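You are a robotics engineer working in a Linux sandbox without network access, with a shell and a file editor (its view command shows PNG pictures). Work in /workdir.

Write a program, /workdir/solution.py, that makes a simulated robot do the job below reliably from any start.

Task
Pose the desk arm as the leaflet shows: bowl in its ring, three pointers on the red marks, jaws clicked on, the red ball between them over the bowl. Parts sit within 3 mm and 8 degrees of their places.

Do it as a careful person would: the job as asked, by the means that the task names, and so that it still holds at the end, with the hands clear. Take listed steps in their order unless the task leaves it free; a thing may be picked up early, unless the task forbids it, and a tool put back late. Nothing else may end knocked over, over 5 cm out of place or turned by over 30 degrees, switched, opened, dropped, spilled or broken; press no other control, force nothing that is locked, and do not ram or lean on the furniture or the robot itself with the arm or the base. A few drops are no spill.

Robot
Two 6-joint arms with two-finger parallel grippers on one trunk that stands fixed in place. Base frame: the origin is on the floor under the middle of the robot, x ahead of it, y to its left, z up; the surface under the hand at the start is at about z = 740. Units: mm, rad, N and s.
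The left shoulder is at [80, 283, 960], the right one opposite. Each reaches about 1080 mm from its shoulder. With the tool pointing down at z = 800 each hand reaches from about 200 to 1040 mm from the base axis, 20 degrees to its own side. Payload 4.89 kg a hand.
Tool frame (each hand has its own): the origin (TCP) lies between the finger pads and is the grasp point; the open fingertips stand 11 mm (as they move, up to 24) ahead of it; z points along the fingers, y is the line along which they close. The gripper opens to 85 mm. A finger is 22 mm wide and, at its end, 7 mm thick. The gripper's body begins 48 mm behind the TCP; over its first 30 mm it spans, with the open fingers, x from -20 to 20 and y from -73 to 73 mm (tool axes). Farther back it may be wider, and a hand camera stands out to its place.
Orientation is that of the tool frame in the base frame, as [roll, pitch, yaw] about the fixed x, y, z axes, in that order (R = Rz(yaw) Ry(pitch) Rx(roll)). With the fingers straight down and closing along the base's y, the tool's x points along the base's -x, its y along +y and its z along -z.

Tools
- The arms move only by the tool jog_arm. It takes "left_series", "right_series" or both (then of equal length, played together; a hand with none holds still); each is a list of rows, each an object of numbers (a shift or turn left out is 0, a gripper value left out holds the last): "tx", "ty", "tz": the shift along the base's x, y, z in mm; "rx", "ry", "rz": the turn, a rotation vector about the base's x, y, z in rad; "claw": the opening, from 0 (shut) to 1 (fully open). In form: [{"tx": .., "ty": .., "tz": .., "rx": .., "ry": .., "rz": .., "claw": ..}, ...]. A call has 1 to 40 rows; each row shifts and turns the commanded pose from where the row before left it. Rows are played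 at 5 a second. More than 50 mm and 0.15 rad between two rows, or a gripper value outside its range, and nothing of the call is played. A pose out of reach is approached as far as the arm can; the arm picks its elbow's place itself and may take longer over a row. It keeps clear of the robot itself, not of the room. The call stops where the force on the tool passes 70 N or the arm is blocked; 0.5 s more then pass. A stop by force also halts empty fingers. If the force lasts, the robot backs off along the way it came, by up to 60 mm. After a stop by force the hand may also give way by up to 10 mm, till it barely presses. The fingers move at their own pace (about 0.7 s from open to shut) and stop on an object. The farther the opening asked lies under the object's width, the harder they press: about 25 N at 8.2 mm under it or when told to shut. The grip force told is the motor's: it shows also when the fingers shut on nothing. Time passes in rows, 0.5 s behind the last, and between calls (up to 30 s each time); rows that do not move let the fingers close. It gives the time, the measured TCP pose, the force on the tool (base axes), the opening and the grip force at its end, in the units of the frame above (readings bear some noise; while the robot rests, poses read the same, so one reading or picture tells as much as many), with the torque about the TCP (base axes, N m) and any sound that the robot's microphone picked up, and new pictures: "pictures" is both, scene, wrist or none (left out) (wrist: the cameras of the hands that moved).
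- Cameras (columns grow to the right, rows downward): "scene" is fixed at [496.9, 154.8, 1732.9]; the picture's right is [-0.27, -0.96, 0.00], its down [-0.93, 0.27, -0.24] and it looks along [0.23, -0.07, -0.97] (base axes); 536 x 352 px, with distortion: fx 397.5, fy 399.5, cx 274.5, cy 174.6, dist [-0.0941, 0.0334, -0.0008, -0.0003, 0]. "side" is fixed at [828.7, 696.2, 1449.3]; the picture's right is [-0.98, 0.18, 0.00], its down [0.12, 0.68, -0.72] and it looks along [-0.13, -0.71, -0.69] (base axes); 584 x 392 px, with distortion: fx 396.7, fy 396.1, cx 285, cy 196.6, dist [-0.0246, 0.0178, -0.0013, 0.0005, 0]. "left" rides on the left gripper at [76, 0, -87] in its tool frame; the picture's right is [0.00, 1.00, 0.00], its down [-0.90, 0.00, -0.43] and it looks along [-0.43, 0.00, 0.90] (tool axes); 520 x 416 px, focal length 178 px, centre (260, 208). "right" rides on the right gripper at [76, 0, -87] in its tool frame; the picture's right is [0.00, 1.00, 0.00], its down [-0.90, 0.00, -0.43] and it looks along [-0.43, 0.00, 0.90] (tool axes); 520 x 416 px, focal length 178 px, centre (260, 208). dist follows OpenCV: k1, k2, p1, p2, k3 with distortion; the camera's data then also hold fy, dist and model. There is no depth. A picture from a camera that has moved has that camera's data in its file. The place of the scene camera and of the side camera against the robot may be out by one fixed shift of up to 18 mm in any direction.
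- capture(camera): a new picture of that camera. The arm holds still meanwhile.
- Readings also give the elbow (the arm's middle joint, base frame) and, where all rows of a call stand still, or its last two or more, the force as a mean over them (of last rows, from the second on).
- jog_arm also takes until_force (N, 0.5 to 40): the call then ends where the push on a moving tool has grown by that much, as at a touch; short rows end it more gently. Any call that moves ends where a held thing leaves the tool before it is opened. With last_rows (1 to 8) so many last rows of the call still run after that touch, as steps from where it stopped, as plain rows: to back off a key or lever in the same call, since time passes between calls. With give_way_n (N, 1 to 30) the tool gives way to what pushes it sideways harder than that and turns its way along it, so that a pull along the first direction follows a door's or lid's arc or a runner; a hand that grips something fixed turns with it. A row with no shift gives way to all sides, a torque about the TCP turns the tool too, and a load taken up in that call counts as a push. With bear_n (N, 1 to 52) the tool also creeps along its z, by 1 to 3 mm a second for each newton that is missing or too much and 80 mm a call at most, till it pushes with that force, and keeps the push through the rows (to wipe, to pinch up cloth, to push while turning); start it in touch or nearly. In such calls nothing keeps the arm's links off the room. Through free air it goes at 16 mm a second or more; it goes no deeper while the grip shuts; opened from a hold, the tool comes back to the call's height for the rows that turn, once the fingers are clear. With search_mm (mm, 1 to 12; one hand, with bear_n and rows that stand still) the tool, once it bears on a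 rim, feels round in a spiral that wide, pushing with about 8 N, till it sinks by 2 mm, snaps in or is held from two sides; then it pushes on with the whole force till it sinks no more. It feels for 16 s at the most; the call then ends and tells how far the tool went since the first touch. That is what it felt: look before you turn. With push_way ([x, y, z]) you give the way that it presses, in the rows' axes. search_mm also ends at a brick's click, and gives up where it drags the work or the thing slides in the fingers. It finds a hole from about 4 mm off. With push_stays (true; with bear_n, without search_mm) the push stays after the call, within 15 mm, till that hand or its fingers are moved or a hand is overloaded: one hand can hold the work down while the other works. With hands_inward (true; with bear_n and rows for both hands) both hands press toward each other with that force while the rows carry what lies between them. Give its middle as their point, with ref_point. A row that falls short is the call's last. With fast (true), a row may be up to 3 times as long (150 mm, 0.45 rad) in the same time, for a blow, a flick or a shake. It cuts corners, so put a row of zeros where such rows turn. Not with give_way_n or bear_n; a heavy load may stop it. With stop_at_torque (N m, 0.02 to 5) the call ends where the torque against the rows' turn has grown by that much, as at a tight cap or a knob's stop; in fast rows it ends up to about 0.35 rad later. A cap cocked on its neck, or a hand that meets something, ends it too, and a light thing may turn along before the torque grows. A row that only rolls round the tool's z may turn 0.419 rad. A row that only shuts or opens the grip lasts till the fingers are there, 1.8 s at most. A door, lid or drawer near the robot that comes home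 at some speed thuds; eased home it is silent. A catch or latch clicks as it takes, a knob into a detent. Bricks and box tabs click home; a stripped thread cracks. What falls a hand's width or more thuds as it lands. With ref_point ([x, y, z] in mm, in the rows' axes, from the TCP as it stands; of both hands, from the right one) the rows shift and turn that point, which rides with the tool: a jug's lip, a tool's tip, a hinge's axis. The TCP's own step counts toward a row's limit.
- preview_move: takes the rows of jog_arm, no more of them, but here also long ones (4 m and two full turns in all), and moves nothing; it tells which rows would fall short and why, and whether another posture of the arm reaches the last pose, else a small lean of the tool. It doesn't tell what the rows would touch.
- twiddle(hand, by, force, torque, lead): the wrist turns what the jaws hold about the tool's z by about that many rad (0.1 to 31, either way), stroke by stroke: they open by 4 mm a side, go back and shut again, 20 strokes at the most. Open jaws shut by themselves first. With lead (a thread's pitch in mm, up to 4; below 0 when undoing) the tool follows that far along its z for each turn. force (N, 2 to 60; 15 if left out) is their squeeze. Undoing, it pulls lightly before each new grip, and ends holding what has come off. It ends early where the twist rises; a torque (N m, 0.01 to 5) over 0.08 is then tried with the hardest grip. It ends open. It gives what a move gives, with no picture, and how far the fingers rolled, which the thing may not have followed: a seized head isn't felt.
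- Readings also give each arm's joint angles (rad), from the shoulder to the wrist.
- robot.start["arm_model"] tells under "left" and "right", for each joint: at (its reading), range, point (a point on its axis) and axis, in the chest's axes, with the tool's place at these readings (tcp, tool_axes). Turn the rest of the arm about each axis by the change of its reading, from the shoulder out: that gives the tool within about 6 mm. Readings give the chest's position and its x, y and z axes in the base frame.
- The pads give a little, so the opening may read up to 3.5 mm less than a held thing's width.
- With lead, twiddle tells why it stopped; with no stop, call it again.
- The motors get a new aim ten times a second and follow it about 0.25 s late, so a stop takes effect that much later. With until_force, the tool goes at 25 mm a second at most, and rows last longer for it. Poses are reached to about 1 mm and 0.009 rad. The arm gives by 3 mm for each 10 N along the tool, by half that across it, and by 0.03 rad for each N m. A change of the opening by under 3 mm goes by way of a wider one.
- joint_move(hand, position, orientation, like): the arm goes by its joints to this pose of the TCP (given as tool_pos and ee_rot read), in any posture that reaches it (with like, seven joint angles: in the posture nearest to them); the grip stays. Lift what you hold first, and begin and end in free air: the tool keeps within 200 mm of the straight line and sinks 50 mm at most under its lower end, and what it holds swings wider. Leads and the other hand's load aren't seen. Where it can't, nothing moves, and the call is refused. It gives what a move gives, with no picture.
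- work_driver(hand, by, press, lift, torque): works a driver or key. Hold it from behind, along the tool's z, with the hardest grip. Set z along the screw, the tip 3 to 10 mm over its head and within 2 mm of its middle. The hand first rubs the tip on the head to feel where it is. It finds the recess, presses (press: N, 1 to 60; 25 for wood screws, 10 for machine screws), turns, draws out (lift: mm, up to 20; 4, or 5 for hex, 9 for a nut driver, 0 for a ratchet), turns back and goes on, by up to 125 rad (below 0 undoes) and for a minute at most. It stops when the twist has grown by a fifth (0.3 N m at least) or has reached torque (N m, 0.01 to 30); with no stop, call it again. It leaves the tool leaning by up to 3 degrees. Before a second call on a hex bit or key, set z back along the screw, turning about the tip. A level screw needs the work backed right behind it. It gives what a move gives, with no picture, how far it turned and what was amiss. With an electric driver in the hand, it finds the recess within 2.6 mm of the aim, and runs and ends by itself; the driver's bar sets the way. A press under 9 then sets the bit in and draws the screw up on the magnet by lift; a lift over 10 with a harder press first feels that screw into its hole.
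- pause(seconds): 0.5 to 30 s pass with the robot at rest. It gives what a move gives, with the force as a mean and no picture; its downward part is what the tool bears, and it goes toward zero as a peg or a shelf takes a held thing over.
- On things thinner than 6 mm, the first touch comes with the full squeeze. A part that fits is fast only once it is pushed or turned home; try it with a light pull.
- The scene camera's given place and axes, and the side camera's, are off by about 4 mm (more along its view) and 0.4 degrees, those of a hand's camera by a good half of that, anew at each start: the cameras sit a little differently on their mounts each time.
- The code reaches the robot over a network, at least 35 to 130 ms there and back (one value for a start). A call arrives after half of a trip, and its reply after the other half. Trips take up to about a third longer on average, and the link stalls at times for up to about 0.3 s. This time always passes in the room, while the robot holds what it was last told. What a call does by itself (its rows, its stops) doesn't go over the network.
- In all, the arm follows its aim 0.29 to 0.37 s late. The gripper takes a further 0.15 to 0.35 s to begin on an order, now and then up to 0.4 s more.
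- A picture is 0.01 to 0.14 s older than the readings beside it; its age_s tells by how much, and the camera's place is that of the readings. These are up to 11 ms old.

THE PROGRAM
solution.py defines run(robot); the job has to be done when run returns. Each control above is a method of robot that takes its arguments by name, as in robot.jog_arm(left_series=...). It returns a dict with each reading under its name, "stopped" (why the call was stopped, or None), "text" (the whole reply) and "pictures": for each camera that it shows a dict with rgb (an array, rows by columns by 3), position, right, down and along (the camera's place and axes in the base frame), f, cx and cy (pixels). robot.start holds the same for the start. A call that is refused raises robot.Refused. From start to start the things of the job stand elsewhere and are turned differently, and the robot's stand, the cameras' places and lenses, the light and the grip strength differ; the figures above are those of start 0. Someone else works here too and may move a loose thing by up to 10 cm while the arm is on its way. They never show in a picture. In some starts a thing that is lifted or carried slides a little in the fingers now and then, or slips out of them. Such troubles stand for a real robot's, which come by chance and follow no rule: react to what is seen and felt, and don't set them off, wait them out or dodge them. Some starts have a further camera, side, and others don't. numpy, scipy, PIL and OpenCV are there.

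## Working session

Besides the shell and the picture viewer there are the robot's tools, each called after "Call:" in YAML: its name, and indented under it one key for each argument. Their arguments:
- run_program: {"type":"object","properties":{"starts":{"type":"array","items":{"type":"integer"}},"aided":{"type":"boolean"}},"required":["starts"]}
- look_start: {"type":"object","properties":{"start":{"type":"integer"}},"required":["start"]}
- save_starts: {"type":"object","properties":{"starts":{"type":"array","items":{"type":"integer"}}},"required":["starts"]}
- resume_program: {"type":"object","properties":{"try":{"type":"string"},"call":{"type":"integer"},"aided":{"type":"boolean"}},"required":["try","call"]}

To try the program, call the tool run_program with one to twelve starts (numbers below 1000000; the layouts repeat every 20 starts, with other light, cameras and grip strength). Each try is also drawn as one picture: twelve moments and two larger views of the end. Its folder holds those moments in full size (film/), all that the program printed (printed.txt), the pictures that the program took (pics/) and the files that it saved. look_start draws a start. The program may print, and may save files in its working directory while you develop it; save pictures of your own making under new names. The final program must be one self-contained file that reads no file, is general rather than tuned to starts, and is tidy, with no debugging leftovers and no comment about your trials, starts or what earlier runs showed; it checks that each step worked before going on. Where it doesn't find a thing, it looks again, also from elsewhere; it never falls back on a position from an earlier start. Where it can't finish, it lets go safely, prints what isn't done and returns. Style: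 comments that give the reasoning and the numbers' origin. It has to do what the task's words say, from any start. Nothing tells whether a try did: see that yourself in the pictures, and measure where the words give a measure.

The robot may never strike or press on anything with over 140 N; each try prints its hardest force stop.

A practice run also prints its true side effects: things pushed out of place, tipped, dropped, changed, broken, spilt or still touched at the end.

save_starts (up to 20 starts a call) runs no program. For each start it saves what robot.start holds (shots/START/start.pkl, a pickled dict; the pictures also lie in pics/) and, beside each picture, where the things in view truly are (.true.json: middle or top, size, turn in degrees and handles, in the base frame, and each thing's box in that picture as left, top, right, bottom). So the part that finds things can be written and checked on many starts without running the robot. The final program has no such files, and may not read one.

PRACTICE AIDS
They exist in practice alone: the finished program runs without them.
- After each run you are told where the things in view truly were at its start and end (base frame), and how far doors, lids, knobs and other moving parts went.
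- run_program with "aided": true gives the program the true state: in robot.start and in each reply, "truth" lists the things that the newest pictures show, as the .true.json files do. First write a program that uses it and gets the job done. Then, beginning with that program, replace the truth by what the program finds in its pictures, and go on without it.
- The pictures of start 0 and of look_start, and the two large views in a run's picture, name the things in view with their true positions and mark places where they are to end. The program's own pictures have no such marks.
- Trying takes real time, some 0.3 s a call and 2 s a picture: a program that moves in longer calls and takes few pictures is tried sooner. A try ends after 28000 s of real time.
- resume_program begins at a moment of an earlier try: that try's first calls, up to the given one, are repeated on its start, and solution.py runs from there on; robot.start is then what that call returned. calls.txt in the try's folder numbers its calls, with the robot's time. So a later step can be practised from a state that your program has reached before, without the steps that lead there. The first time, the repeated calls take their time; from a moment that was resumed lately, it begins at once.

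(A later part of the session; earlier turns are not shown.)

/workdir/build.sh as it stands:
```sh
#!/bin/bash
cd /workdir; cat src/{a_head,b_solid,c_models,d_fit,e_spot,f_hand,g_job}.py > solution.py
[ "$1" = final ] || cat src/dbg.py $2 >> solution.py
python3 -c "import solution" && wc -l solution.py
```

```bash
cd /workdir; sed -n 380,721p src/g_job.py
```

```text
    def hover(self, pose, height):
        """Hold the part this high over a pose, provided that the hand can set it down there and draw back."""
        aim = self.holding_at(pose)
        if not self.hand.reaches(shift(z=height) @ aim, aim @ shift(z=-RETREAT)):
            raise Trouble(f"the {self.held.name} has swung so far that its place is out of the hand's reach")
        self.carry(shift(z=height) @ pose)

    def lower(self, pose, beyond, force, guided=-np.inf):
        """Take the held part down in small steps, till it bears `force`, snaps, or is `beyond` mm under the pose.

        The hand steers over the pose. Below the height `guided` it yields to sideways push instead,
        at the 0.15 mm a newton by which the robot gives; such a push would jam the part on its guide.
        """
        hand, aim = self.hand, self.holding_at(pose)
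        free, self.link.heard = hand.force(), ""
        for _ in range(40):
            miss, push = aim[:3, 3] - hand.pose[:3, 3], hand.reading("force") - free
            touch = push[2] > force - 1 and hand.force()[2] - free[2] > force
            if touch or miss[2] > beyond or "snap" in self.link.heard:
                return
            aside = 0.4 * miss[:2] if -miss[2] > guided else 0.15 * push[:2]
            if stopped := hand.slide([*aside, -np.clip(-miss[2] / 3, 0.7, 1.5)]):
                raise Trouble(f"the {self.held.name} was not set down: {stopped}")

    def release(self, opening):
        """Open the fingers and draw back along them."""
        hand = self.hand
        if self.held:
            self.held.pose, self.held = hand.pose @ self.in_hand, None
        hand.grip(min(opening, FULL_OPENING))
        hand.play(hand.rows([hand.pose @ shift(z=-RETREAT)], 10))

    def let_go(self):
        """After trouble: put back what the fingers still hold by the way it came, open them and draw away."""
        hand = self.hand
        if self.held and hand.opening > 1.5:
            hand.play(hand.rows([shift(z=10) @ hand.pose] + self.trail[::-1], 20), until_force=3)
        if hand.reading("gripper_force") > 2 or hand.pose[2, 3] < TABLE + 200 or self.held:
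            self.release(max(hand.opening + 7, 20))

    def set_aside(self, thing, margins=CLEAR):
        """Put a part that lies tipped or hemmed in on a free spot. Tells whether there was a way to hold it."""
        others = [apply(inverse(self.board), pose[:3, 3])[:2] for _, pose in self.parts(but=thing)]
        # 115 mm from the next part, two jaws can't touch however they are turned.
        spot = max(SPOTS, key=lambda spot: min([115] + [np.linalg.norm(spot - other) for other in others]))
        point = apply(self.board, (*spot, 0))
        if thing is self.ball:
            hold = self.pick(thing, self.ball_holds(shift(*point + BALL_RADIUS * Z)), margins)
        else:
            rolling, plain = self.jaw_holds(thing, point)
            hold = self.pick(thing, rolling, margins) or self.pick(thing, plain, margins)
        if hold:
            self.bring(shift(z=12) @ hold.goal, [[spot], [STATION, spot]])
            self.lower(hold.goal, 1, 2)
            self.release(hold.width + 10)
        return hold is not None

    @staticmethod
    def jaw_holds(jaw, point):
        """Holds to lay a jaw down at a point: ones that roll a tipped jaw toward upright, and plain ones.

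        To roll it, the hand pinches it end to end leaning one way, and lets go leaning the other way.
        That gives 75 degrees; the jaw falls the rest of the quarter turn by itself.
        """
        middle, roll = shift(24, 0, 8), np.degrees(np.arctan2(jaw.pose[2, 1], jaw.pose[2, 2]))
        # The fingers close level; a jaw that leans on something lies flat on their pads afterwards.
        level, quarters = middle @ turn(X, -roll), round(roll / 90)

        def laid(roll, height):
            # Lying across the robot's front, it leaves the hand room to lean either way.
            across = turn(Z, np.copysign(90, jaw.pose[1, 0]))
            return shift(*point + height * Z) @ across @ turn(X, roll) @ inverse(middle)

        rolling, plain, senses = [], [], {0: (), 1: (-1,), -1: (1,)}.get(quarters, (1, -1))
        for height, lean, sense, yaw in itertools.product((14, 17), (38, 45, 30), senses, (90, -90)):
            # A finger's lower corner stands 11 mm aside of its tip; it is to come just under the jaw's axis.
            side = -sense * np.sign(yaw)
            corner = pinch((0, 0, -2 if quarters % 2 else -6), 68, yaw, side * lean) @ shift(-11 * side)
            rolling.append(Hold(level @ corner, 68, laid(roll + 75 * sense, height)))
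        # A plain hold takes the hub, 18 mm wide, or the blade, 6 mm wide, just over the pegs.
        for lean, yaw, (x, z) in itertools.product((0, 15, -15, 28, -28, 40, -40), (180, 0),
                                                   ((-22, -5), (-16, -1), (-9, -1), (14, -0.5))):
            grip = level @ pinch((x, 0, z + abs(lean) / 5), 17, yaw, lean)
            plain.append(Hold(grip, 17, laid(roll, 11 if quarters % 2 else 9), slack=14))
        return rolling, plain

    def bowl_holds(self, goal):
        """Pinches of the rim, with the fingers along the wall's 15 degree slope.

        They begin on the robot's side or, if the bowl lies tipped, where the rim is highest. Farther down
        a tipped rim the fingers come slantwise, to keep the hand off the table; they then span more of
        the wall's curve, so they take it less deep and stay wider apart.
        """
        bowl = self.bowl
        tipped = angle_between(bowl.pose[:3, 2], Z) > 25
        bowl.pose = bowl.pose @ turn(Z, heading(-bowl.pose[2] if tipped else bowl.pose[0]))
        rim, sides = shift(-63.5, 0, 69) @ turn(Y, -15) @ turn(Z, 90) @ DOWN, (0, 30, -30, 60, -60, 90, -90)
        if not tipped:
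            return [Hold(turn(Z, side) @ rim, 4.5, goal) for side in sides]
        return [Hold(turn(Z, side) @ rim @ turn(Y, side / 2) @ shift(z=-abs(side) / 15), 4.5 + abs(side) / 30,
                     goal @ turn(Z, -side)) for side in sides]

    def ball_holds(self, goal):
        """Holds up to 7 mm past the ball's middle. Whichever way it is taken, it arrives with the fingers
        straight down and closing along the goal's x axis."""
        self.ball.pose = shift(*self.ball.pose[:3, 3])
        takes = [(yaw, lean, 7 - lean / 20) for lean in (0, 15, 30, 45)
                 for yaw in (0, -45, 45, -90, 90, -135, 135, 180)]
        # In or beside the bowl there is only room for a shallow hold that closes along the wall.
        outward = heading(self.ball.pose[:, 3] - self.bowl.pose[:, 3])
        takes += [(outward + side, lean, 4) for lean in (0, 10, -10, 17, -17, 35, -35) for side in (0, 180)]
        arrival = goal @ tool_pose((0, 0, 0), -90)
        return [Hold(take @ shift(z=depth - fingertip(26)), 26, arrival @ inverse(take))
                for yaw, lean, depth in takes for take in [tool_pose((0, 0, 0), yaw, lean)]]


# ---------------------------------------------------------------- the job

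class Job(Handling):
    """The leaflet's steps, each as a check and an action."""

    def __init__(self, robot):
        super().__init__(robot)
        self.swung_aside = False   # whether the desk arm was turned away to get at a fallen part
        self.corrections = 0       # how often in a row the pointers were found off their marks

    def bowl_placed(self):
        """Well within the task's 3 mm, and level: on the ring's edge it would lean by more than 3 degrees."""
        self.find(self.bowl)
        return gap(self.bowl.pose, self.place(self.bowl))[0] < 2.2 and angle_between(self.bowl.pose[:3, 2], Z) < 3

    def move_bowl(self):
        """Carry the bowl round the desk arm to its ring. If the desk arm is in the way, only turn that aside."""
        for hand in (self.right, self.left):
            self.use(hand)
            goal = shift(*self.place(self.bowl)[:3, 3])
            if hold := self.pick(self.bowl, self.bowl_holds(goal)):
                break
        else:
            if self.joints[0] < ASIDE[0] + 5:
                raise Trouble("there is no room to take hold of the bowl")
            self.pose_arm(ASIDE)
            return
        x, y, _ = apply(inverse(self.board), self.bowl.pose[:3, 3])
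        # At 140 mm from the turntable's axis the bowl passes the dial with 15 mm to spare.
        front = [(-140, RING[1]), RING[:2]]
        self.bring(shift(z=20) @ hold.goal,
                   [front[1:], [(min(x, -140), y)] + front, [(x, -130), (-140, -130)] + front])
        # The bowl hangs askew from its rim: measure that, set it upright over the ring, and do both once more.
        for height in (10, 3):
            self.check_hold()
            upright = goal @ turn(Z, heading((self.hand.pose @ self.in_hand)[:, 0]))
            self.hover(upright, height)
        self.hand.settle(self.holding_at(shift(z=height) @ upright))
        self.lower(upright, 4, 3)
        self.release(20)

    def use_nearer_hand(self):
        """Work with the hand on whose side the forearm's block is."""
        self.use(self.left if apply(self.board, (0, 125, 0))[1] > 0 else self.right)

    def arm_posed(self):
        """The pointers within 1.2 degrees, and the ball's seat within 2 mm; the measure is good to 0.5 mm.
        So small a correction can get lost in the pads' give, so after three tries 2.5 mm will do."""
        if self.measured_by is None:
            self.use_nearer_hand()
            self.measure_joints()
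        miss = gap(self.place(self.ball), self.place(self.ball, MARKS))[0]
        posed = np.abs(self.joints - MARKS).max() < 1.2 and miss < (2 if self.corrections < 3 else 2.5)
        self.corrections = 0 if posed else self.corrections + 1
        return posed

    def pose_arm(self, goal=MARKS):
        """Hold the forearm's block and lead it along the joints' arcs, one joint after the other.

        Pinched fore and aft, the block can't swing between the pads. With the jaws on there is no room
        for that, but a pinch from the sides does for the turntable and for small corrections.
        """
        self.use_nearer_hand()
        self.measure_joints()
        hand = self.hand
        stages = [np.where(done, goal, self.joints) for done in ((0, 1, 0), (0, 1, 1), (1, 1, 1))]
        # The block is 35 mm long, with its middle at 54.1, and 52 mm wide over its straps.
        grips = [(pinch((54.1, -lean / 4, -5.5 + lean / 5), 35, -90, lean), 42, 35) for lean in (0, 12, 18)]
        grips += [(pinch((52, 0, -5 + lean / 8), 52, yaw, lean), 62, 52) for yaw, lean in ((0, 0), (0, 20), (180, 20))]
        for grip, opening, width in grips:
            poses = [forearm(self.board, joints) @ grip for joints in [self.joints] + stages]
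            above = poses[0] @ shift(z=-45)
            if (min(self.room(pose, opening) for pose in (above, poses[0])) > 0.3
                    and (way := self.route(above, *poses, poses[-1] @ shift(z=-RETREAT)))):
                break
        else:
            raise Trouble("there is no way to take hold of the forearm")
        hand.grip(opening)
        hand.move(*way)
        hand.settle(above)
        self.measured_by = None
        hand.move(poses[0], step=5, until_force=3)
        hand.settle(poses[0])
        if abs(hand.grip(0) - width) > 3:
            raise Trouble(f"the fingers shut to {hand.opening:.0f} mm on the forearm")
        # Only the last stage has to be exact; forcing the last degree earlier would just twist the hold.
        for stage, within in zip(stages, (3, 3, 0.35)):
            self.lead(grip, stage, within)
        self.release(opening)

    def lead(self, grip, goal, within):
        """The pads give, so the links lag by a few degrees: look after every 16 and make up for it.

        That tips the hand against the block. Past 14 degrees the opened fingers would catch on it, and
        every degree can cost 4 mm of reach; so a twisted hold is given up for a new one.
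        """
        hand = self.hand
        for _ in range(9):
            miss = goal - self.joints
            largest = np.abs(miss).max()
            if largest < within:
                return
            hold = inverse(forearm(self.board, self.joints)) @ hand.pose
            shares = np.linspace(0, min(1, 16 / largest), 2 + int(min(largest, 16) / 2))[1:]
            path = self.joints + np.outer(shares, miss)
            way = [forearm(self.board, joints) @ hold for joints in path]
            if gap(hold, grip)[1] > 14 or not hand.reaches(way[-1]):
                raise Trouble("the hold on the forearm has twisted")
            hand.move(*way, until_force=35)
            self.joints = path[-1]
            self.read_joints([hand.look()])

    def seated(self, thing):
        """Whether a jaw or the ball sits in its place. A jaw must have been heard to snap, too; the ball
        has no other rest within 4 mm of the pegs' middle."""
        self.use(self.left)
        self.measure_joints()
        put_on = thing in self.riders
        if put_on:
            self.riders.remove(thing)
            thing.pose = self.place(thing)
        self.find(thing)
        distance, angle = gap(thing.pose, self.place(thing))
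        sits = distance < 4 if thing is self.ball else put_on and distance < 3 and angle < 6
        if sits:
            self.riders.add(thing)
        return sits

    def put_on(self, thing):
        """Put a jaw or the ball in its place. If it lies so that this can't be done, take one step toward
        it: lay it down elsewhere, or first turn the desk arm away from over it and afterwards back."""
        if self.swung_aside:
            self.find(self.bowl)
            if not (self.set_aside(thing) or self.set_aside(thing, BRUSHING)):
                raise Trouble(f"there is no room to take hold of the {thing.name}")
            self.swung_aside = False
        elif np.abs(self.joints - MARKS).max() > 3:
            self.pose_arm()
        elif not (self.lay_ball() if thing is self.ball else self.mount_jaw(thing)) and not self.set_aside(thing):
            self.pose_arm(ASIDE)
            self.swung_aside = True

    def mount_jaw(self, jaw):
        """Pinch the hub's sides and push it down its post till it snaps; that takes 2 to 3 N.
        Tells whether there was a way to hold it."""
        holds = [Hold(pinch((2, 0, 3.5 + abs(lean) / 5), 18, yaw, lean), 18, self.place(jaw))
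                 for yaw in (180, 0) for lean in (0, 15, -15, 28, -28)]
        # The wrist reaches 920 mm. If the jaw swings in the fingers, leaning by 25 degrees for it takes up to 120.
        holds.sort(key=lambda hold: max(np.linalg.norm(self.hand.arm(hold.goal @ hold.grip)), 800))
        if angle_between(jaw.pose[:3, 2], Z) > 40 or not self.pick(jaw, holds):
            return False
        self.bring(shift(z=22) @ self.place(jaw), [[STATION]])
        self.measured_by = None
        # If it misses the post, measure again; after that try a little to each side.
        for offset in ((0, 0), (0, 0), (0.8, 0), (-0.8, 0), (0, 0.8), (0, -0.8)):
            self.check_hold()
            seat = self.place(jaw) @ shift(*offset)
            self.hover(seat, 15)
            self.lower(seat, 3.5, 3.5, guided=8)
            if "snap" in self.link.heard:
                self.riders.add(jaw)
                self.release(25)
                return True
            self.hand.move(shift(z=18) @ self.hand.pose, step=3)
            self.read_joints([self.hand.look()])
        raise Trouble(f"the {jaw.name} did not click on")

    def lay_ball(self):
        """Let go just over the pegs, as 3 N would push the desk arm down.
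        Tells whether there was a way to hold it."""
        if hold := self.pick(self.ball, self.ball_holds(self.place(self.ball))):
            self.bring(shift(z=25) @ hold.goal, [[STATION]])
            self.check_hold()
            self.measured_by = None
            self.hover(hold.goal, 6)
            self.lower(hold.goal, -1.5, 1.5)
            self.riders.add(self.ball)
            self.release(33)
        return hold is not None

    def steps(self):
        """Each step's name, check and action. Pressing on the desk arm can shift it, setting it right can shake
        the ball, and fetching a fallen part can push the bowl; so what was done before is checked again."""
        def mounting(thing):
            return partial(self.seated, thing), partial(self.put_on, thing)

        bowl, pointers = (self.bowl_placed, self.move_bowl), (self.arm_posed, self.pose_arm)
        return [("find the board", self.surveyed, self.survey),
                ("set the bowl into its ring", *bowl),
                ("turn the pointers to the red marks", *pointers),
                ("click the orange jaw on", *mounting(self.orange)),
                ("click the white jaw on", *mounting(self.white)),
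                ("check the bowl with the jaws on", *bowl),
                ("check the pointers with the jaws on", *pointers),
                ("lay the red ball between the jaws", *mounting(self.ball)),
                ("check the bowl with the ball on", *bowl),
                ("check the pointers with the ball on", *pointers),
                ("check the ball", *mounting(self.ball)),
                ("check the pointers a last time", *pointers)]

    def achieve(self, check, act):
        """Act till the check holds. Each round looks anew, so it also mends what has slipped or been moved."""
        for _ in range(12):
            try:
                if check():
                    return True
                act()
            except Trouble as trouble:
                print("Trouble:", trouble)
                with contextlib.suppress(Trouble):
                    self.let_go()
        return False


def run(robot):
    """Work through the steps; if one can't be done, say what is left and draw the hand away."""
    job = Job(robot)
    steps = job.steps()
    while steps and job.achieve(*steps[0][1:]):
        del steps[0]
    for name, _, _ in steps:
        print("Not done:", name)
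    try:
        job.park()
    except Trouble as trouble:
        print("Not done: draw the hand away;", trouble)
```

```bash
cd /workdir; ./build.sh; cat src/dbg.py | head -130
```

```text
1502 solution.py


# ================= development only
import pickle, sys, time, traceback
np.set_printoptions(precision=2, suppress=True, linewidth=200)
_S = dict(n=0, truth={}, t0=time.time(), calls=0, job=None, f=None)
def _p(P): return f"{P[:3,3]} rpy {Rotation.from_matrix(P[:3,:3]).as_euler('xyz',True).round(1)}"
def _log(*a):
    if _S['f'] is None: _S['f'] = open('log.txt', 'w')
    _S['f'].write(f"[{_S['calls']} t{_S['job'].link.readings.get('time',0):.0f}] " + ' '.join(map(str, a)) + '\n'); _S['f'].flush()
_print = print
def print(*a):
    _log(*a); _print(f"[{_S['calls']}]", ' '.join(map(str, a))[:(1500 if 'Traceback' in str(a) or _S.get('long') else 110)])
_call = Link.call
def _c(self, control, **k):
    r = _call(self, control, **k); _S['calls'] += 1
    for t in r.get('truth') or []: _S['truth'][t['name']] = t
    h = [l for l in r['text'].splitlines() if 'heard' in l or (control == 'jog_arm' and 'out of reach' in l)]
    if r['stopped'] or h: _log('   ', control, r['stopped'], h)
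    return r
Link.call = _c
def _look(self):
    pic = self.link.call("capture", camera=self.side)["pictures"][self.side]
    v = View(pic, self.pose, self.opening, self.mount); v.n = _S['n']; _S['n'] += 1
    pickle.dump(dict({k: pic[k] for k in ('rgb','position','right','down','along','f','cx','cy')}, p=self.pose[:3,3], R=self.pose[:3,:3], opening=self.opening, side=self.side, mount=self.mount.copy(),
        board=self.board, joints=_S['job'].joints.copy(), truth=dict(_S['truth']), state=_state(_S['job'])), open(f'v{v.n:03d}.pkl', 'wb'))
    return v
Hand.look = _look
_TH = 'bowl', 'orange', 'white', 'ball'
def _state(j):
    nm = lambda t: next((k for k in _TH if getattr(j, k) is t), None)
    return dict(hands={h.side: (h.board, h.mount.copy()) for h in (j.left, j.right)}, hand=j.hand.side, joints=j.joints.copy(), poses={k: getattr(j, k).pose for k in _TH},
        riders=[nm(t) for t in j.riders], held=nm(j.held), in_hand=j.in_hand, trail=list(j.trail), mb=j.measured_by and j.measured_by.side, swung=j.swung_aside)
def _restore(j, s):
    for h in (j.left, j.right): h.board = s['hands'][h.side][0]; h.mount[:] = s['hands'][h.side][1]
    j.hand = getattr(j, s['hand']); j.joints = s['joints']; j.riders = {getattr(j, k) for k in s['riders']}; j.held = s['held'] and getattr(j, s['held'])
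    for k in _TH: getattr(j, k).pose = s['poses'][k]
    j.in_hand, j.trail, j.measured_by, j.swung_aside = s['in_hand'], s['trail'], s['mb'] and getattr(j, s['mb']), s['swung']
def _save(j, why):
    pickle.dump(_state(j), open(f"s{_S['calls']}.pkl", 'wb')); _log('STATE', why)
_fit = fit
def _tj(): return [_S['truth'].get(x, {}).get('now') for x in ('arm turntable', 'upper arm link', 'forearm link')]
def fit(views, scene, guess, *a, **k):
    n, q = _fit(views, scene, guess, *a, **k); f = sys._getframe(1)
    while f.f_code.co_name in ('<genexpr>', 'best_fit', 'g', 'fit_thing', 'refine', 'fit_links', '<listcomp>'): f = f.f_back
    who = f.f_code.co_name
    _log('  fit', who, [v.n for v in views], n, f'{q:.2f}', _tj() if _S['truth'] and who in ('read_joints', 'calibrate') else '')
    return n, q
def _wrap(cls, name, show=None, save=False):
    f = getattr(cls, name)
    def g(self, *a, **k):
        if save: _save(self, name + ' ' + ' '.join(x.name for x in a if isinstance(x, Thing)))
        r = f(self, *a, **k)
        _log(name, *[x.name for x in a if isinstance(x, Thing)], r if isinstance(r, (bool, np.bool_, float)) else '', show(self, *a) if show else '')
        return r
    setattr(cls, name, g)
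def _tr(t):
    o = next((v for k, v in _S['truth'].items() if k.replace('trial ', '').replace('target ', '') == t.name), None)
    return '' if o is None else f" | true {o.get('centre')} {o.get('yaw')} {o.get('tilt')}"
def _rel(j, t): return ('' if t.pose is None else _p(t.pose) + ' | rel ' + _p(inverse(j.place(t)) @ t.pose)) + _tr(t)
_wrap(Bench, 'calibrate', lambda j, *a: j.hand.side + ' ' + ('' if j.board is None else _p(j.board)))
_wrap(Bench, 'examine', lambda j, t, *a: _rel(j, t))
_wrap(Handling, 'pick', lambda j, *a: f"{_p(j.in_hand)} op {j.hand.opening}" if j.held else 'NONE')
_wrap(Handling, 'check_hold', lambda j: f"{_p(j.in_hand)} op {j.hand.opening}", True)
_wrap(Handling, 'lower', lambda j, p, *a: f"{j.hand.pose[:3,3]-j.holding_at(p)[:3,3]} F {j.hand.reading('force')}")
_wrap(Handling, 'bring', None, True)
_wrap(Handling, 'set_aside')
_wrap(Job, 'lead', lambda j, *a: f"{j.hand.side} {j.joints} F {j.hand.reading('force')} M {j.hand.reading('moment')}")
for _n in ('arm_posed', 'seated', 'bowl_placed'): _wrap(Job, _n, None, True)
for _n in ('put_on', 'pose_arm', 'move_bowl'): _wrap(Job, _n, None, True)
_slide = Hand.slide
def _sl(self, way, **k):
    r = _slide(self, way, **k); f = sys._getframe(1)
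    if f.f_code.co_name == 'lower' and f.f_locals['guided'] > 0:
        F = forearm(_S['job'].board, _S['job'].joints)[:3, :3].T
        _log('      ', F @ (self.pose[:3, 3] - f.f_locals['aim'][:3, 3]), F @ self.reading('force'))
    return r
Hand.slide = _sl
_init = Bench.__init__
def _i(self, robot): _S['job'] = self; _init(self, robot)
Bench.__init__ = _i
_main = run
def run(robot):
    try: _main(robot)
    except Exception: print(traceback.format_exc())
    print('real', round(time.time() - _S['t0']), 'cpu', round(time.process_time()), 'pics', _S['n'])

def _resume(path, step, hook=None, last=9):
    steps0 = Job.steps
    def steps(job):
        job.link.call('pause', seconds=0.5); _restore(job, pickle.load(open('/workdir/runs/' + path, 'rb')))
        if hook:
            try: hook(job)
            except Trouble as t:
                print('Trouble (hook):', t); job.let_go()
        return steps0(job)[step:last]
    Job.steps = steps
def _drop(job, *poses, at=0.6):
    """Carry through the poses and open the fingers part way, as a slip would."""
    hand = job.hand; rows = hand.rows([job.holding_at(p) for p in poses], 25); k = int(at * len(rows)); w = hand.opening
    rows[k]['claw'] = (w + 8) / 85
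    hand.play(rows[:k + 4]); hand.grip(0)
    raise Trouble('dropped at ' + _p(inverse(job.board) @ hand.pose))
def _dropper(at):
    def hook(job):
        job.carry = lambda *poses: (job.__dict__.pop('carry'), _drop(job, *poses, at=at))
        job.bring(shift(z=22) @ job.place(job.held), [[STATION]])
    return hook
def _tipper(xy, yaw):
    def hook(job):
        P = turn(Z, yaw) @ job.bowl.rests[1]; c = apply(P, (0, 0, 38)); p = apply(job.board, (*xy, 0)); b, job.bowl.pose = job.bowl.pose, None
        P = shift(p[0] - c[0], p[1] - c[1], 740 + job.floor(p) + 6) @ P; job.bowl.pose = b
        rim = job.bowl_holds(P)[0].grip
        hold = job.pick(job.bowl, [Hold(rim @ turn(Y, s / 2) @ shift(z=-abs(s) / 15), 4.5, P @ turn(Z, s)) for s in (0, 30, -30, 60, -60, 90, -90)])
        if not hold: raise Trouble('no hold to tip')
        job.carry(shift(z=110) @ job.bowl.pose, shift(z=130) @ hold.goal, hold.goal); job.release(24); _print('TIPPED')
        job.bowl.pose = job.place(job.bowl)
    return hook
def _brush(dx, dy):
    def hook(job):
        aside = job.set_aside
        job.set_aside = lambda t, m=CLEAR: (m is BRUSHING or job.floor(t.pose[:3, 3]) < 10) and aside(t, m)
        _drop(job, job.place(job.held) @ shift(dx, dy, 22), at=0.99)
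    return hook
```

Call:
run_program:
  starts: [401,417,421,437,411,419,402,408,412,403]
  aided: true

```text
start 401: the program ran to its end; ended at 792 s after 524 calls; force stops 0; side effects: none; picture: runs/060_start401/film.png
truly, at the start (base frame, mm): target bowl middle [812.0, -354.0, 778.0], turned 159.0 degrees; red trial ball middle [915.0, 205.0, 758.0], turned 90.0 degrees; orange jaw middle [722.0, 201.0, 748.0], turned 109.0 degrees; white jaw middle [846.0, 198.0, 748.0], turned 137.0 degrees; green trial ball middle [915.0, 255.0, 758.0], turned 90.0 degrees; yellow trial ball middle [915.0, 155.0, 758.0], turned 90.0 degrees; arm turntable middle [814.0, -155.0, 794.0], turned to -30.0 degrees (shut -60.0, open 75.0); forearm link middle [892.0, -21.0, 809.0], turned to 0.0 degrees (shut -20.0, open 90.0); green bus lead middle [803.0, 500.0, 743.0]; upper arm link middle [851.0, -91.0, 810.0], turned to -0.0 degrees (shut -5.0, open 100.0)
truly, at the end (base frame, mm): target bowl middle [764.0, 37.0, 786.0], turned 160.0 degrees; red trial ball middle [763.0, 37.0, 888.0], turned 105.0 degrees; orange jaw middle [751.0, 15.0, 881.0], turned 135.0 degrees; white jaw middle [785.0, 23.0, 881.0], turned 135.0 degrees
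truly, parts that move: arm turntable turns from -60 (shut) to 75 (open) degrees: -30 at the start, -30.4 to 15.4 on the way, 15.1 at the end; forearm link turns from -20 (shut) to 90 (open) degrees: 0 at the start, -1.4 to 45.4 on the way, 45.3 at the end; upper arm link turns from -5 (shut) to 100 (open) degrees: -0 at the start, -0 to 45.6 on the way, 44.9 at the end
[135] Trouble: the hold on the forearm has twisted
[155] Trouble: the hold on the forearm has twisted
[192] Trouble: the hold on the forearm has twisted
[524] real 642 cpu 102 pics 100

start 417: the program ran to its end; ended at 588 s after 400 calls; force stops 0; side effects: none; picture: runs/060_start417/film.png
truly, at the start (base frame, mm): target bowl middle [833.0, -326.0, 778.0], turned -110.0 degrees; red trial ball middle [915.0, 205.0, 758.0], turned 90.0 degrees; orange jaw middle [773.0, 175.0, 748.0], turned 100.0 degrees; white jaw middle [831.0, 186.0, 748.0], turned 109.0 degrees; arm turntable middle [814.0, -154.0, 794.0], turned to -30.0 degrees (shut -60.0, open 75.0); green trial ball middle [915.0, 255.0, 758.0], turned 90.0 degrees; green bus lead middle [803.0, 501.0, 743.0]; upper arm link middle [851.0, -91.0, 810.0], turned to -0.0 degrees (shut -5.0, open 100.0); yellow trial ball middle [915.0, 155.0, 758.0], turned 90.0 degrees; green bus plug middle [904.0, 474.0, 747.0], turned -90.0 degrees; green bus plug middle [904.0, 526.0, 747.0], turned -90.0 degrees; forearm link middle [892.0, -21.0, 809.0], turned to 0.0 degrees (shut -20.0, open 90.0); white bus lead middle [803.0, 631.0, 743.0]
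truly, at the end (base frame, mm): target bowl middle [765.0, 38.0, 786.0], turned -111.0 degrees; red trial ball middle [915.0, 205.0, 758.0], turned 90.0 degrees; orange jaw middle [773.0, 175.0, 748.0], turned 100.0 degrees; white jaw middle [831.0, 186.0, 748.0], turned 109.0 degrees
truly, parts that move: arm turntable turns from -60 (shut) to 75 (open) degrees: -30 at the start, -30.3 to -29.8 on the way, -30.2 at the end; upper arm link turns from -5 (shut) to 100 (open) degrees: -0 at the start, -0 to 44.7 on the way, 44.7 at the end; forearm link turns from -20 (shut) to 90 (open) degrees: 0 at the start, -2.4 to 40.6 on the way, 40.6 at the end
[135] Trouble: the hold on the forearm has twisted
[162] Trouble: the hold on the forearm has twisted
[179] Trouble: the hold on the forearm has twisted
[201] Trouble: the hold on the forearm has twisted
[228] Trouble: the hold on the forearm has twisted
[253] Trouble: the hold on the forearm has twisted
[276] Trouble: the hold on the forearm has twisted
[300] Trouble: the hold on the forearm has twisted
[325] Trouble: the hold on the forearm has twisted
[350] Trouble: the hold on the forearm has twisted
[369] Trouble: the hold on the forearm has twisted
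[396] Trouble: the hold on the forearm has twisted
[398] Not done: turn the pointers to the red marks
[398] Not done: click the orange jaw on
[398] Not done: click the white jaw on
[398] Not done: check the bowl with the jaws on
[398] Not done: check the pointers with the jaws on
[398] Not done: lay the red ball between the jaws
[398] Not done: check the bowl with the ball on
[398] Not done: check the pointers with the ball on
[398] Not done: check the ball
[398] Not done: check the pointers a last time
[400] real 390 cpu 39 pics 50

start 421: the program ran to its end; ended at 857 s after 527 calls; force stops 0; side effects: none; picture: runs/060_start421/film.png
truly, at the start (base frame, mm): target bowl middle [812.0, -354.0, 778.0], turned 159.0 degrees; red trial ball middle [915.0, 205.0, 758.0], turned 90.0 degrees; orange jaw middle [722.0, 201.0, 748.0], turned 109.0 degrees; white jaw middle [846.0, 198.0, 748.0], turned 137.0 degrees; green bus lead middle [803.0, 500.0, 743.0]; arm turntable middle [814.0, -155.0, 794.0], turned to -30.0 degrees (shut -60.0, open 75.0); upper arm link middle [851.0, -91.0, 810.0], turned to -0.0 degrees (shut -5.0, open 100.0); green trial ball middle [915.0, 255.0, 758.0], turned 90.0 degrees; green bus plug middle [904.0, 474.0, 747.0], turned -90.0 degrees; white bus lead middle [803.0, 630.0, 743.0]; green bus plug middle [904.0, 526.0, 747.0], turned -90.0 degrees; forearm link middle [892.0, -21.0, 809.0], turned to 0.0 degrees (shut -20.0, open 90.0); yellow trial ball middle [915.0, 155.0, 758.0], turned 90.0 degrees
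truly, at the end (base frame, mm): target bowl middle [764.0, 38.0, 786.0], turned 167.0 degrees; red trial ball middle [763.0, 37.0, 888.0], turned 104.0 degrees; orange jaw middle [750.0, 15.0, 881.0], turned 135.0 degrees; white jaw middle [784.0, 23.0, 881.0], turned 135.0 degrees
truly, parts that move: arm turntable turns from -60 (shut) to 75 (open) degrees: -30 at the start, -30.3 to 16.7 on the way, 15.3 at the end; upper arm link turns from -5 (shut) to 100 (open) degrees: -0 at the start, -0 to 45.7 on the way, 44.7 at the end; forearm link turns from -20 (shut) to 90 (open) degrees: 0 at the start, -2.1 to 45.6 on the way, 45.1 at the end
[64] Trouble: the right hand ended 393 mm from its aim: stopped in row 10 (right hand): the held thing left the too
[527] real 621 cpu 82 pics 104

start 437: the program ran to its end; ended at 604 s after 396 calls; force stops 0; side effects: none; picture: runs/060_start437/film.png
truly, at the start (base frame, mm): target bowl middle [833.0, -326.0, 778.0], turned -110.0 degrees; red trial ball middle [915.0, 205.0, 758.0], turned 90.0 degrees; orange jaw middle [773.0, 174.0, 748.0], turned 100.0 degrees; white jaw middle [831.0, 186.0, 748.0], turned 109.0 degrees; green trial ball middle [915.0, 255.0, 758.0], turned 90.0 degrees; yellow trial ball middle [915.0, 155.0, 758.0], turned 90.0 degrees; green bus lead middle [803.0, 500.0, 743.0]; forearm link middle [892.0, -21.0, 809.0], turned to 0.0 degrees (shut -20.0, open 90.0); arm turntable middle [814.0, -155.0, 794.0], turned to -30.0 degrees (shut -60.0, open 75.0); upper arm link middle [851.0, -91.0, 810.0], turned to -0.0 degrees (shut -5.0, open 100.0)
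truly, at the end (base frame, mm): target bowl middle [764.0, 38.0, 786.0], turned -111.0 degrees; red trial ball middle [915.0, 205.0, 758.0], turned 90.0 degrees; orange jaw middle [773.0, 174.0, 748.0], turned 100.0 degrees; white jaw middle [831.0, 186.0, 748.0], turned 109.0 degrees
truly, parts that move: forearm link turns from -20 (shut) to 90 (open) degrees: 0 at the start, -2.4 to 40.2 on the way, 40.2 at the end; arm turntable turns from -60 (shut) to 75 (open) degrees: -30 at the start, -30.5 to -29.9 on the way, -30.2 at the end; upper arm link turns from -5 (shut) to 100 (open) degrees: -0 at the start, -0 to 45 on the way, 44.8 at the end
[138] Trouble: the hold on the forearm has twisted
[165] Trouble: the hold on the forearm has twisted
[185] Trouble: the hold on the forearm has twisted
[206] Trouble: the hold on the forearm has twisted
[226] Trouble: the hold on the forearm has twisted
[253] Trouble: the hold on the forearm has twisted
[276] Trouble: the hold on the forearm has twisted
[302] Trouble: the hold on the forearm has twisted
[321] Trouble: the hold on the forearm has twisted
[348] Trouble: the hold on the forearm has twisted
[374] Trouble: the hold on the forearm has twisted
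[392] Trouble: the hold on the forearm has twisted
[394] Not done: turn the pointers to the red marks
[394] Not done: click the orange jaw on
[394] Not done: click the white jaw on
[394] Not done: check the bowl with the jaws on
[394] Not done: check the pointers with the jaws on
[394] Not done: lay the red ball between the jaws
[394] Not done: check the bowl with the ball on
[394] Not done: check the pointers with the ball on
[394] Not done: check the ball
[394] Not done: check the pointers a last time
[396] real 401 cpu 40 pics 50

start 411: the program ran to its end; ended at 719 s after 480 calls; force stops 0; side effects: none; picture: runs/060_start411/film.png
truly, at the start (base frame, mm): target bowl middle [819.0, -425.0, 778.0], turned -81.0 degrees; red trial ball middle [915.0, 155.0, 758.0], turned 90.0 degrees; orange jaw middle [652.0, 40.0, 748.0], turned 115.0 degrees; white jaw middle [765.0, 137.0, 748.0], turned 110.0 degrees; arm turntable middle [814.0, -205.0, 794.0], turned to -30.0 degrees (shut -60.0, open 75.0); upper arm link middle [851.0, -141.0, 810.0], turned to -0.0 degrees (shut -5.0, open 100.0); forearm link middle [892.0, -71.0, 809.0], turned to 0.0 degrees (shut -20.0, open 90.0); yellow trial ball middle [915.0, 105.0, 758.0], turned 90.0 degrees; green trial ball middle [915.0, 205.0, 758.0], turned 90.0 degrees
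truly, at the end (base frame, mm): target bowl middle [765.0, -12.0, 786.0], turned -81.0 degrees; red trial ball middle [764.0, -13.0, 889.0], turned 105.0 degrees; orange jaw middle [752.0, -36.0, 881.0], turned 135.0 degrees; white jaw middle [786.0, -27.0, 881.0], turned 135.0 degrees
truly, parts that move: arm turntable turns from -60 (shut) to 75 (open) degrees: -30 at the start, -30.7 to 16.3 on the way, 14.9 at the end; upper arm link turns from -5 (shut) to 100 (open) degrees: -0 at the start, -0 to 46.6 on the way, 45.1 at the end; forearm link turns from -20 (shut) to 90 (open) degrees: 0 at the start, -2.2 to 46.1 on the way, 45.5 at the end
[480] real 617 cpu 104 pics 95

start 419: the program ran to its end; ended at 602 s after 408 calls; force stops 0; side effects: none; picture: runs/060_start419/film.png
truly, at the start (base frame, mm): target bowl middle [817.0, -335.0, 778.0], turned 128.0 degrees; red trial ball middle [915.0, 255.0, 758.0], turned 90.0 degrees; orange jaw middle [753.0, 250.0, 748.0], turned 128.0 degrees; white jaw middle [847.0, 221.0, 748.0], turned 130.0 degrees; arm turntable middle [814.0, -105.0, 794.0], turned to -30.0 degrees (shut -60.0, open 75.0); upper arm link middle [851.0, -41.0, 810.0], turned to -0.0 degrees (shut -5.0, open 100.0); green trial ball middle [915.0, 305.0, 758.0], turned 90.0 degrees; yellow trial ball middle [915.0, 205.0, 758.0], turned 90.0 degrees; green bus lead middle [803.0, 550.0, 743.0]
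truly, at the end (base frame, mm): target bowl middle [765.0, 88.0, 786.0], turned 129.0 degrees; red trial ball middle [764.0, 87.0, 889.0], turned 106.0 degrees; orange jaw middle [752.0, 65.0, 882.0], turned 135.0 degrees; white jaw middle [785.0, 73.0, 882.0], turned 135.0 degrees
truly, parts that move: arm turntable turns from -60 (shut) to 75 (open) degrees: -30 at the start, -30.6 to 15.6 on the way, 15 at the end; upper arm link turns from -5 (shut) to 100 (open) degrees: -0 at the start, -0 to 45.4 on the way, 45.1 at the end; forearm link turns from -20 (shut) to 90 (open) degrees: 0 at the start, -1.3 to 47.1 on the way, 45.2 at the end
[408] real 507 cpu 68 pics 82

start 402: the program ran to its end; ended at 671 s after 432 calls; force stops 0; side effects: none; picture: runs/060_start402/film.png
truly, at the start (base frame, mm): target bowl middle [745.0, -269.0, 778.0], turned 94.0 degrees; red trial ball middle [915.0, 305.0, 758.0], turned 90.0 degrees; orange jaw middle [637.0, 216.0, 748.0], turned 111.0 degrees; white jaw middle [837.0, 308.0, 748.0], turned 104.0 degrees; green trial ball middle [915.0, 355.0, 758.0], turned 90.0 degrees; arm turntable middle [814.0, -55.0, 794.0], turned to -30.0 degrees (shut -60.0, open 75.0); green bus lead middle [803.0, 600.0, 743.0]; yellow trial ball middle [915.0, 255.0, 758.0], turned 90.0 degrees; upper arm link middle [851.0, 9.0, 810.0], turned to -0.0 degrees (shut -5.0, open 100.0); green bus plug middle [904.0, 574.0, 747.0], turned -90.0 degrees; forearm link middle [892.0, 79.0, 809.0], turned to 0.0 degrees (shut -20.0, open 90.0)
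truly, at the end (base frame, mm): target bowl middle [764.0, 138.0, 786.0], turned 93.0 degrees; red trial ball middle [764.0, 137.0, 889.0], turned 105.0 degrees; orange jaw middle [751.0, 114.0, 881.0], turned 135.0 degrees; white jaw middle [785.0, 123.0, 881.0], turned 135.0 degrees
truly, parts that move: arm turntable turns from -60 (shut) to 75 (open) degrees: -30 at the start, -30.3 to 15.7 on the way, 15 at the end; upper arm link turns from -5 (shut) to 100 (open) degrees: -0 at the start, -0 to 46.1 on the way, 45.1 at the end; forearm link turns from -20 (shut) to 90 (open) degrees: 0 at the start, -1.8 to 45.9 on the way, 45.5 at the end
[211] Trouble: the orange jaw is no longer where it was seen
[432] real 518 cpu 72 pics 87

start 408: the program ran to its end; ended at 563 s after 369 calls; force stops 0; side effects: none; picture: runs/060_start408/film.png
truly, at the start (base frame, mm): target bowl middle [948.0, -307.0, 778.0], turned -84.0 degrees; red trial ball middle [915.0, 305.0, 758.0], turned 90.0 degrees; orange jaw middle [696.0, 262.0, 748.0], turned 137.0 degrees; white jaw middle [806.0, 295.0, 748.0], turned 121.0 degrees; arm turntable middle [814.0, -55.0, 794.0], turned to -30.0 degrees (shut -60.0, open 75.0); upper arm link middle [851.0, 9.0, 810.0], turned to -0.0 degrees (shut -5.0, open 100.0)
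truly, at the end (base frame, mm): target bowl middle [765.0, 137.0, 786.0], turned -85.0 degrees; red trial ball middle [764.0, 137.0, 889.0], turned 105.0 degrees; orange jaw middle [752.0, 115.0, 882.0], turned 135.0 degrees; white jaw middle [786.0, 123.0, 882.0], turned 135.0 degrees
truly, parts that move: arm turntable turns from -60 (shut) to 75 (open) degrees: -30 at the start, -30.3 to 15.5 on the way, 14.8 at the end; upper arm link turns from -5 (shut) to 100 (open) degrees: -0 at the start, -0 to 45.2 on the way, 45.2 at the end; forearm link turns from -20 (shut) to 90 (open) degrees: 0 at the start, -1.1 to 45.6 on the way, 45.2 at the end
[369] real 424 cpu 59 pics 74

start 412: the program ran to its end; ended at 604 s after 386 calls; force stops 0; side effects: none; picture: runs/060_start412/film.png
truly, at the start (base frame, mm): target bowl middle [694.0, -457.0, 778.0], turned 85.0 degrees; red trial ball middle [865.0, 155.0, 758.0], turned 90.0 degrees; orange jaw middle [587.0, 41.0, 748.0], turned 107.0 degrees; white jaw middle [794.0, 131.0, 748.0], turned 124.0 degrees; arm turntable middle [764.0, -205.0, 794.0], turned to -30.0 degrees (shut -60.0, open 75.0); upper arm link middle [801.0, -141.0, 810.0], turned to -0.0 degrees (shut -5.0, open 100.0); forearm link middle [842.0, -71.0, 809.0], turned to 0.0 degrees (shut -20.0, open 90.0); yellow trial ball middle [865.0, 105.0, 758.0], turned 90.0 degrees; green trial ball middle [865.0, 205.0, 758.0], turned 90.0 degrees
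truly, at the end (base frame, mm): target bowl middle [714.0, -13.0, 786.0], turned 87.0 degrees; red trial ball middle [715.0, -13.0, 888.0], turned 105.0 degrees; orange jaw middle [702.0, -35.0, 881.0], turned 134.0 degrees; white jaw middle [736.0, -27.0, 881.0], turned 135.0 degrees
truly, parts that move: arm turntable turns from -60 (shut) to 75 (open) degrees: -30 at the start, -30 to 16.2 on the way, 14.7 at the end; upper arm link turns from -5 (shut) to 100 (open) degrees: -0 at the start, -0.1 to 45.1 on the way, 44.9 at the end; forearm link turns from -20 (shut) to 90 (open) degrees: 0 at the start, -1.7 to 45.7 on the way, 45.3 at the end
[386] real 478 cpu 64 pics 81

start 403: the program ran to its end; ended at 596 s after 378 calls; force stops 0; side effects: none; picture: runs/060_start403/film.png
truly, at the start (base frame, mm): target bowl middle [841.0, -268.0, 778.0], turned 21.0 degrees; red trial ball middle [865.0, 255.0, 758.0], turned 90.0 degrees; orange jaw middle [605.0, 205.0, 748.0], turned 143.0 degrees; white jaw middle [791.0, 236.0, 748.0], turned -108.0 degrees; arm turntable middle [764.0, -105.0, 794.0], turned to -30.0 degrees (shut -60.0, open 75.0); upper arm link middle [801.0, -41.0, 810.0], turned to -0.0 degrees (shut -5.0, open 100.0); forearm link middle [842.0, 29.0, 809.0], turned to 0.0 degrees (shut -20.0, open 90.0); green bus lead middle [753.0, 550.0, 743.0]; green trial ball middle [865.0, 305.0, 758.0], turned 90.0 degrees
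truly, at the end (base frame, mm): target bowl middle [713.0, 88.0, 786.0], turned 20.0 degrees; red trial ball middle [714.0, 87.0, 891.0], turned 106.0 degrees; orange jaw middle [701.0, 64.0, 883.0], turned 135.0 degrees; white jaw middle [735.0, 72.0, 883.0], turned 134.0 degrees
truly, parts that move: arm turntable turns from -60 (shut) to 75 (open) degrees: -30 at the start, -30.1 to 16 on the way, 15.1 at the end; upper arm link turns from -5 (shut) to 100 (open) degrees: -0 at the start, -0 to 45.3 on the way, 45.3 at the end; forearm link turns from -20 (shut) to 90 (open) degrees: 0 at the start, -1.5 to 45 on the way, 44.8 at the end
[378] real 484 cpu 62 pics 79
```

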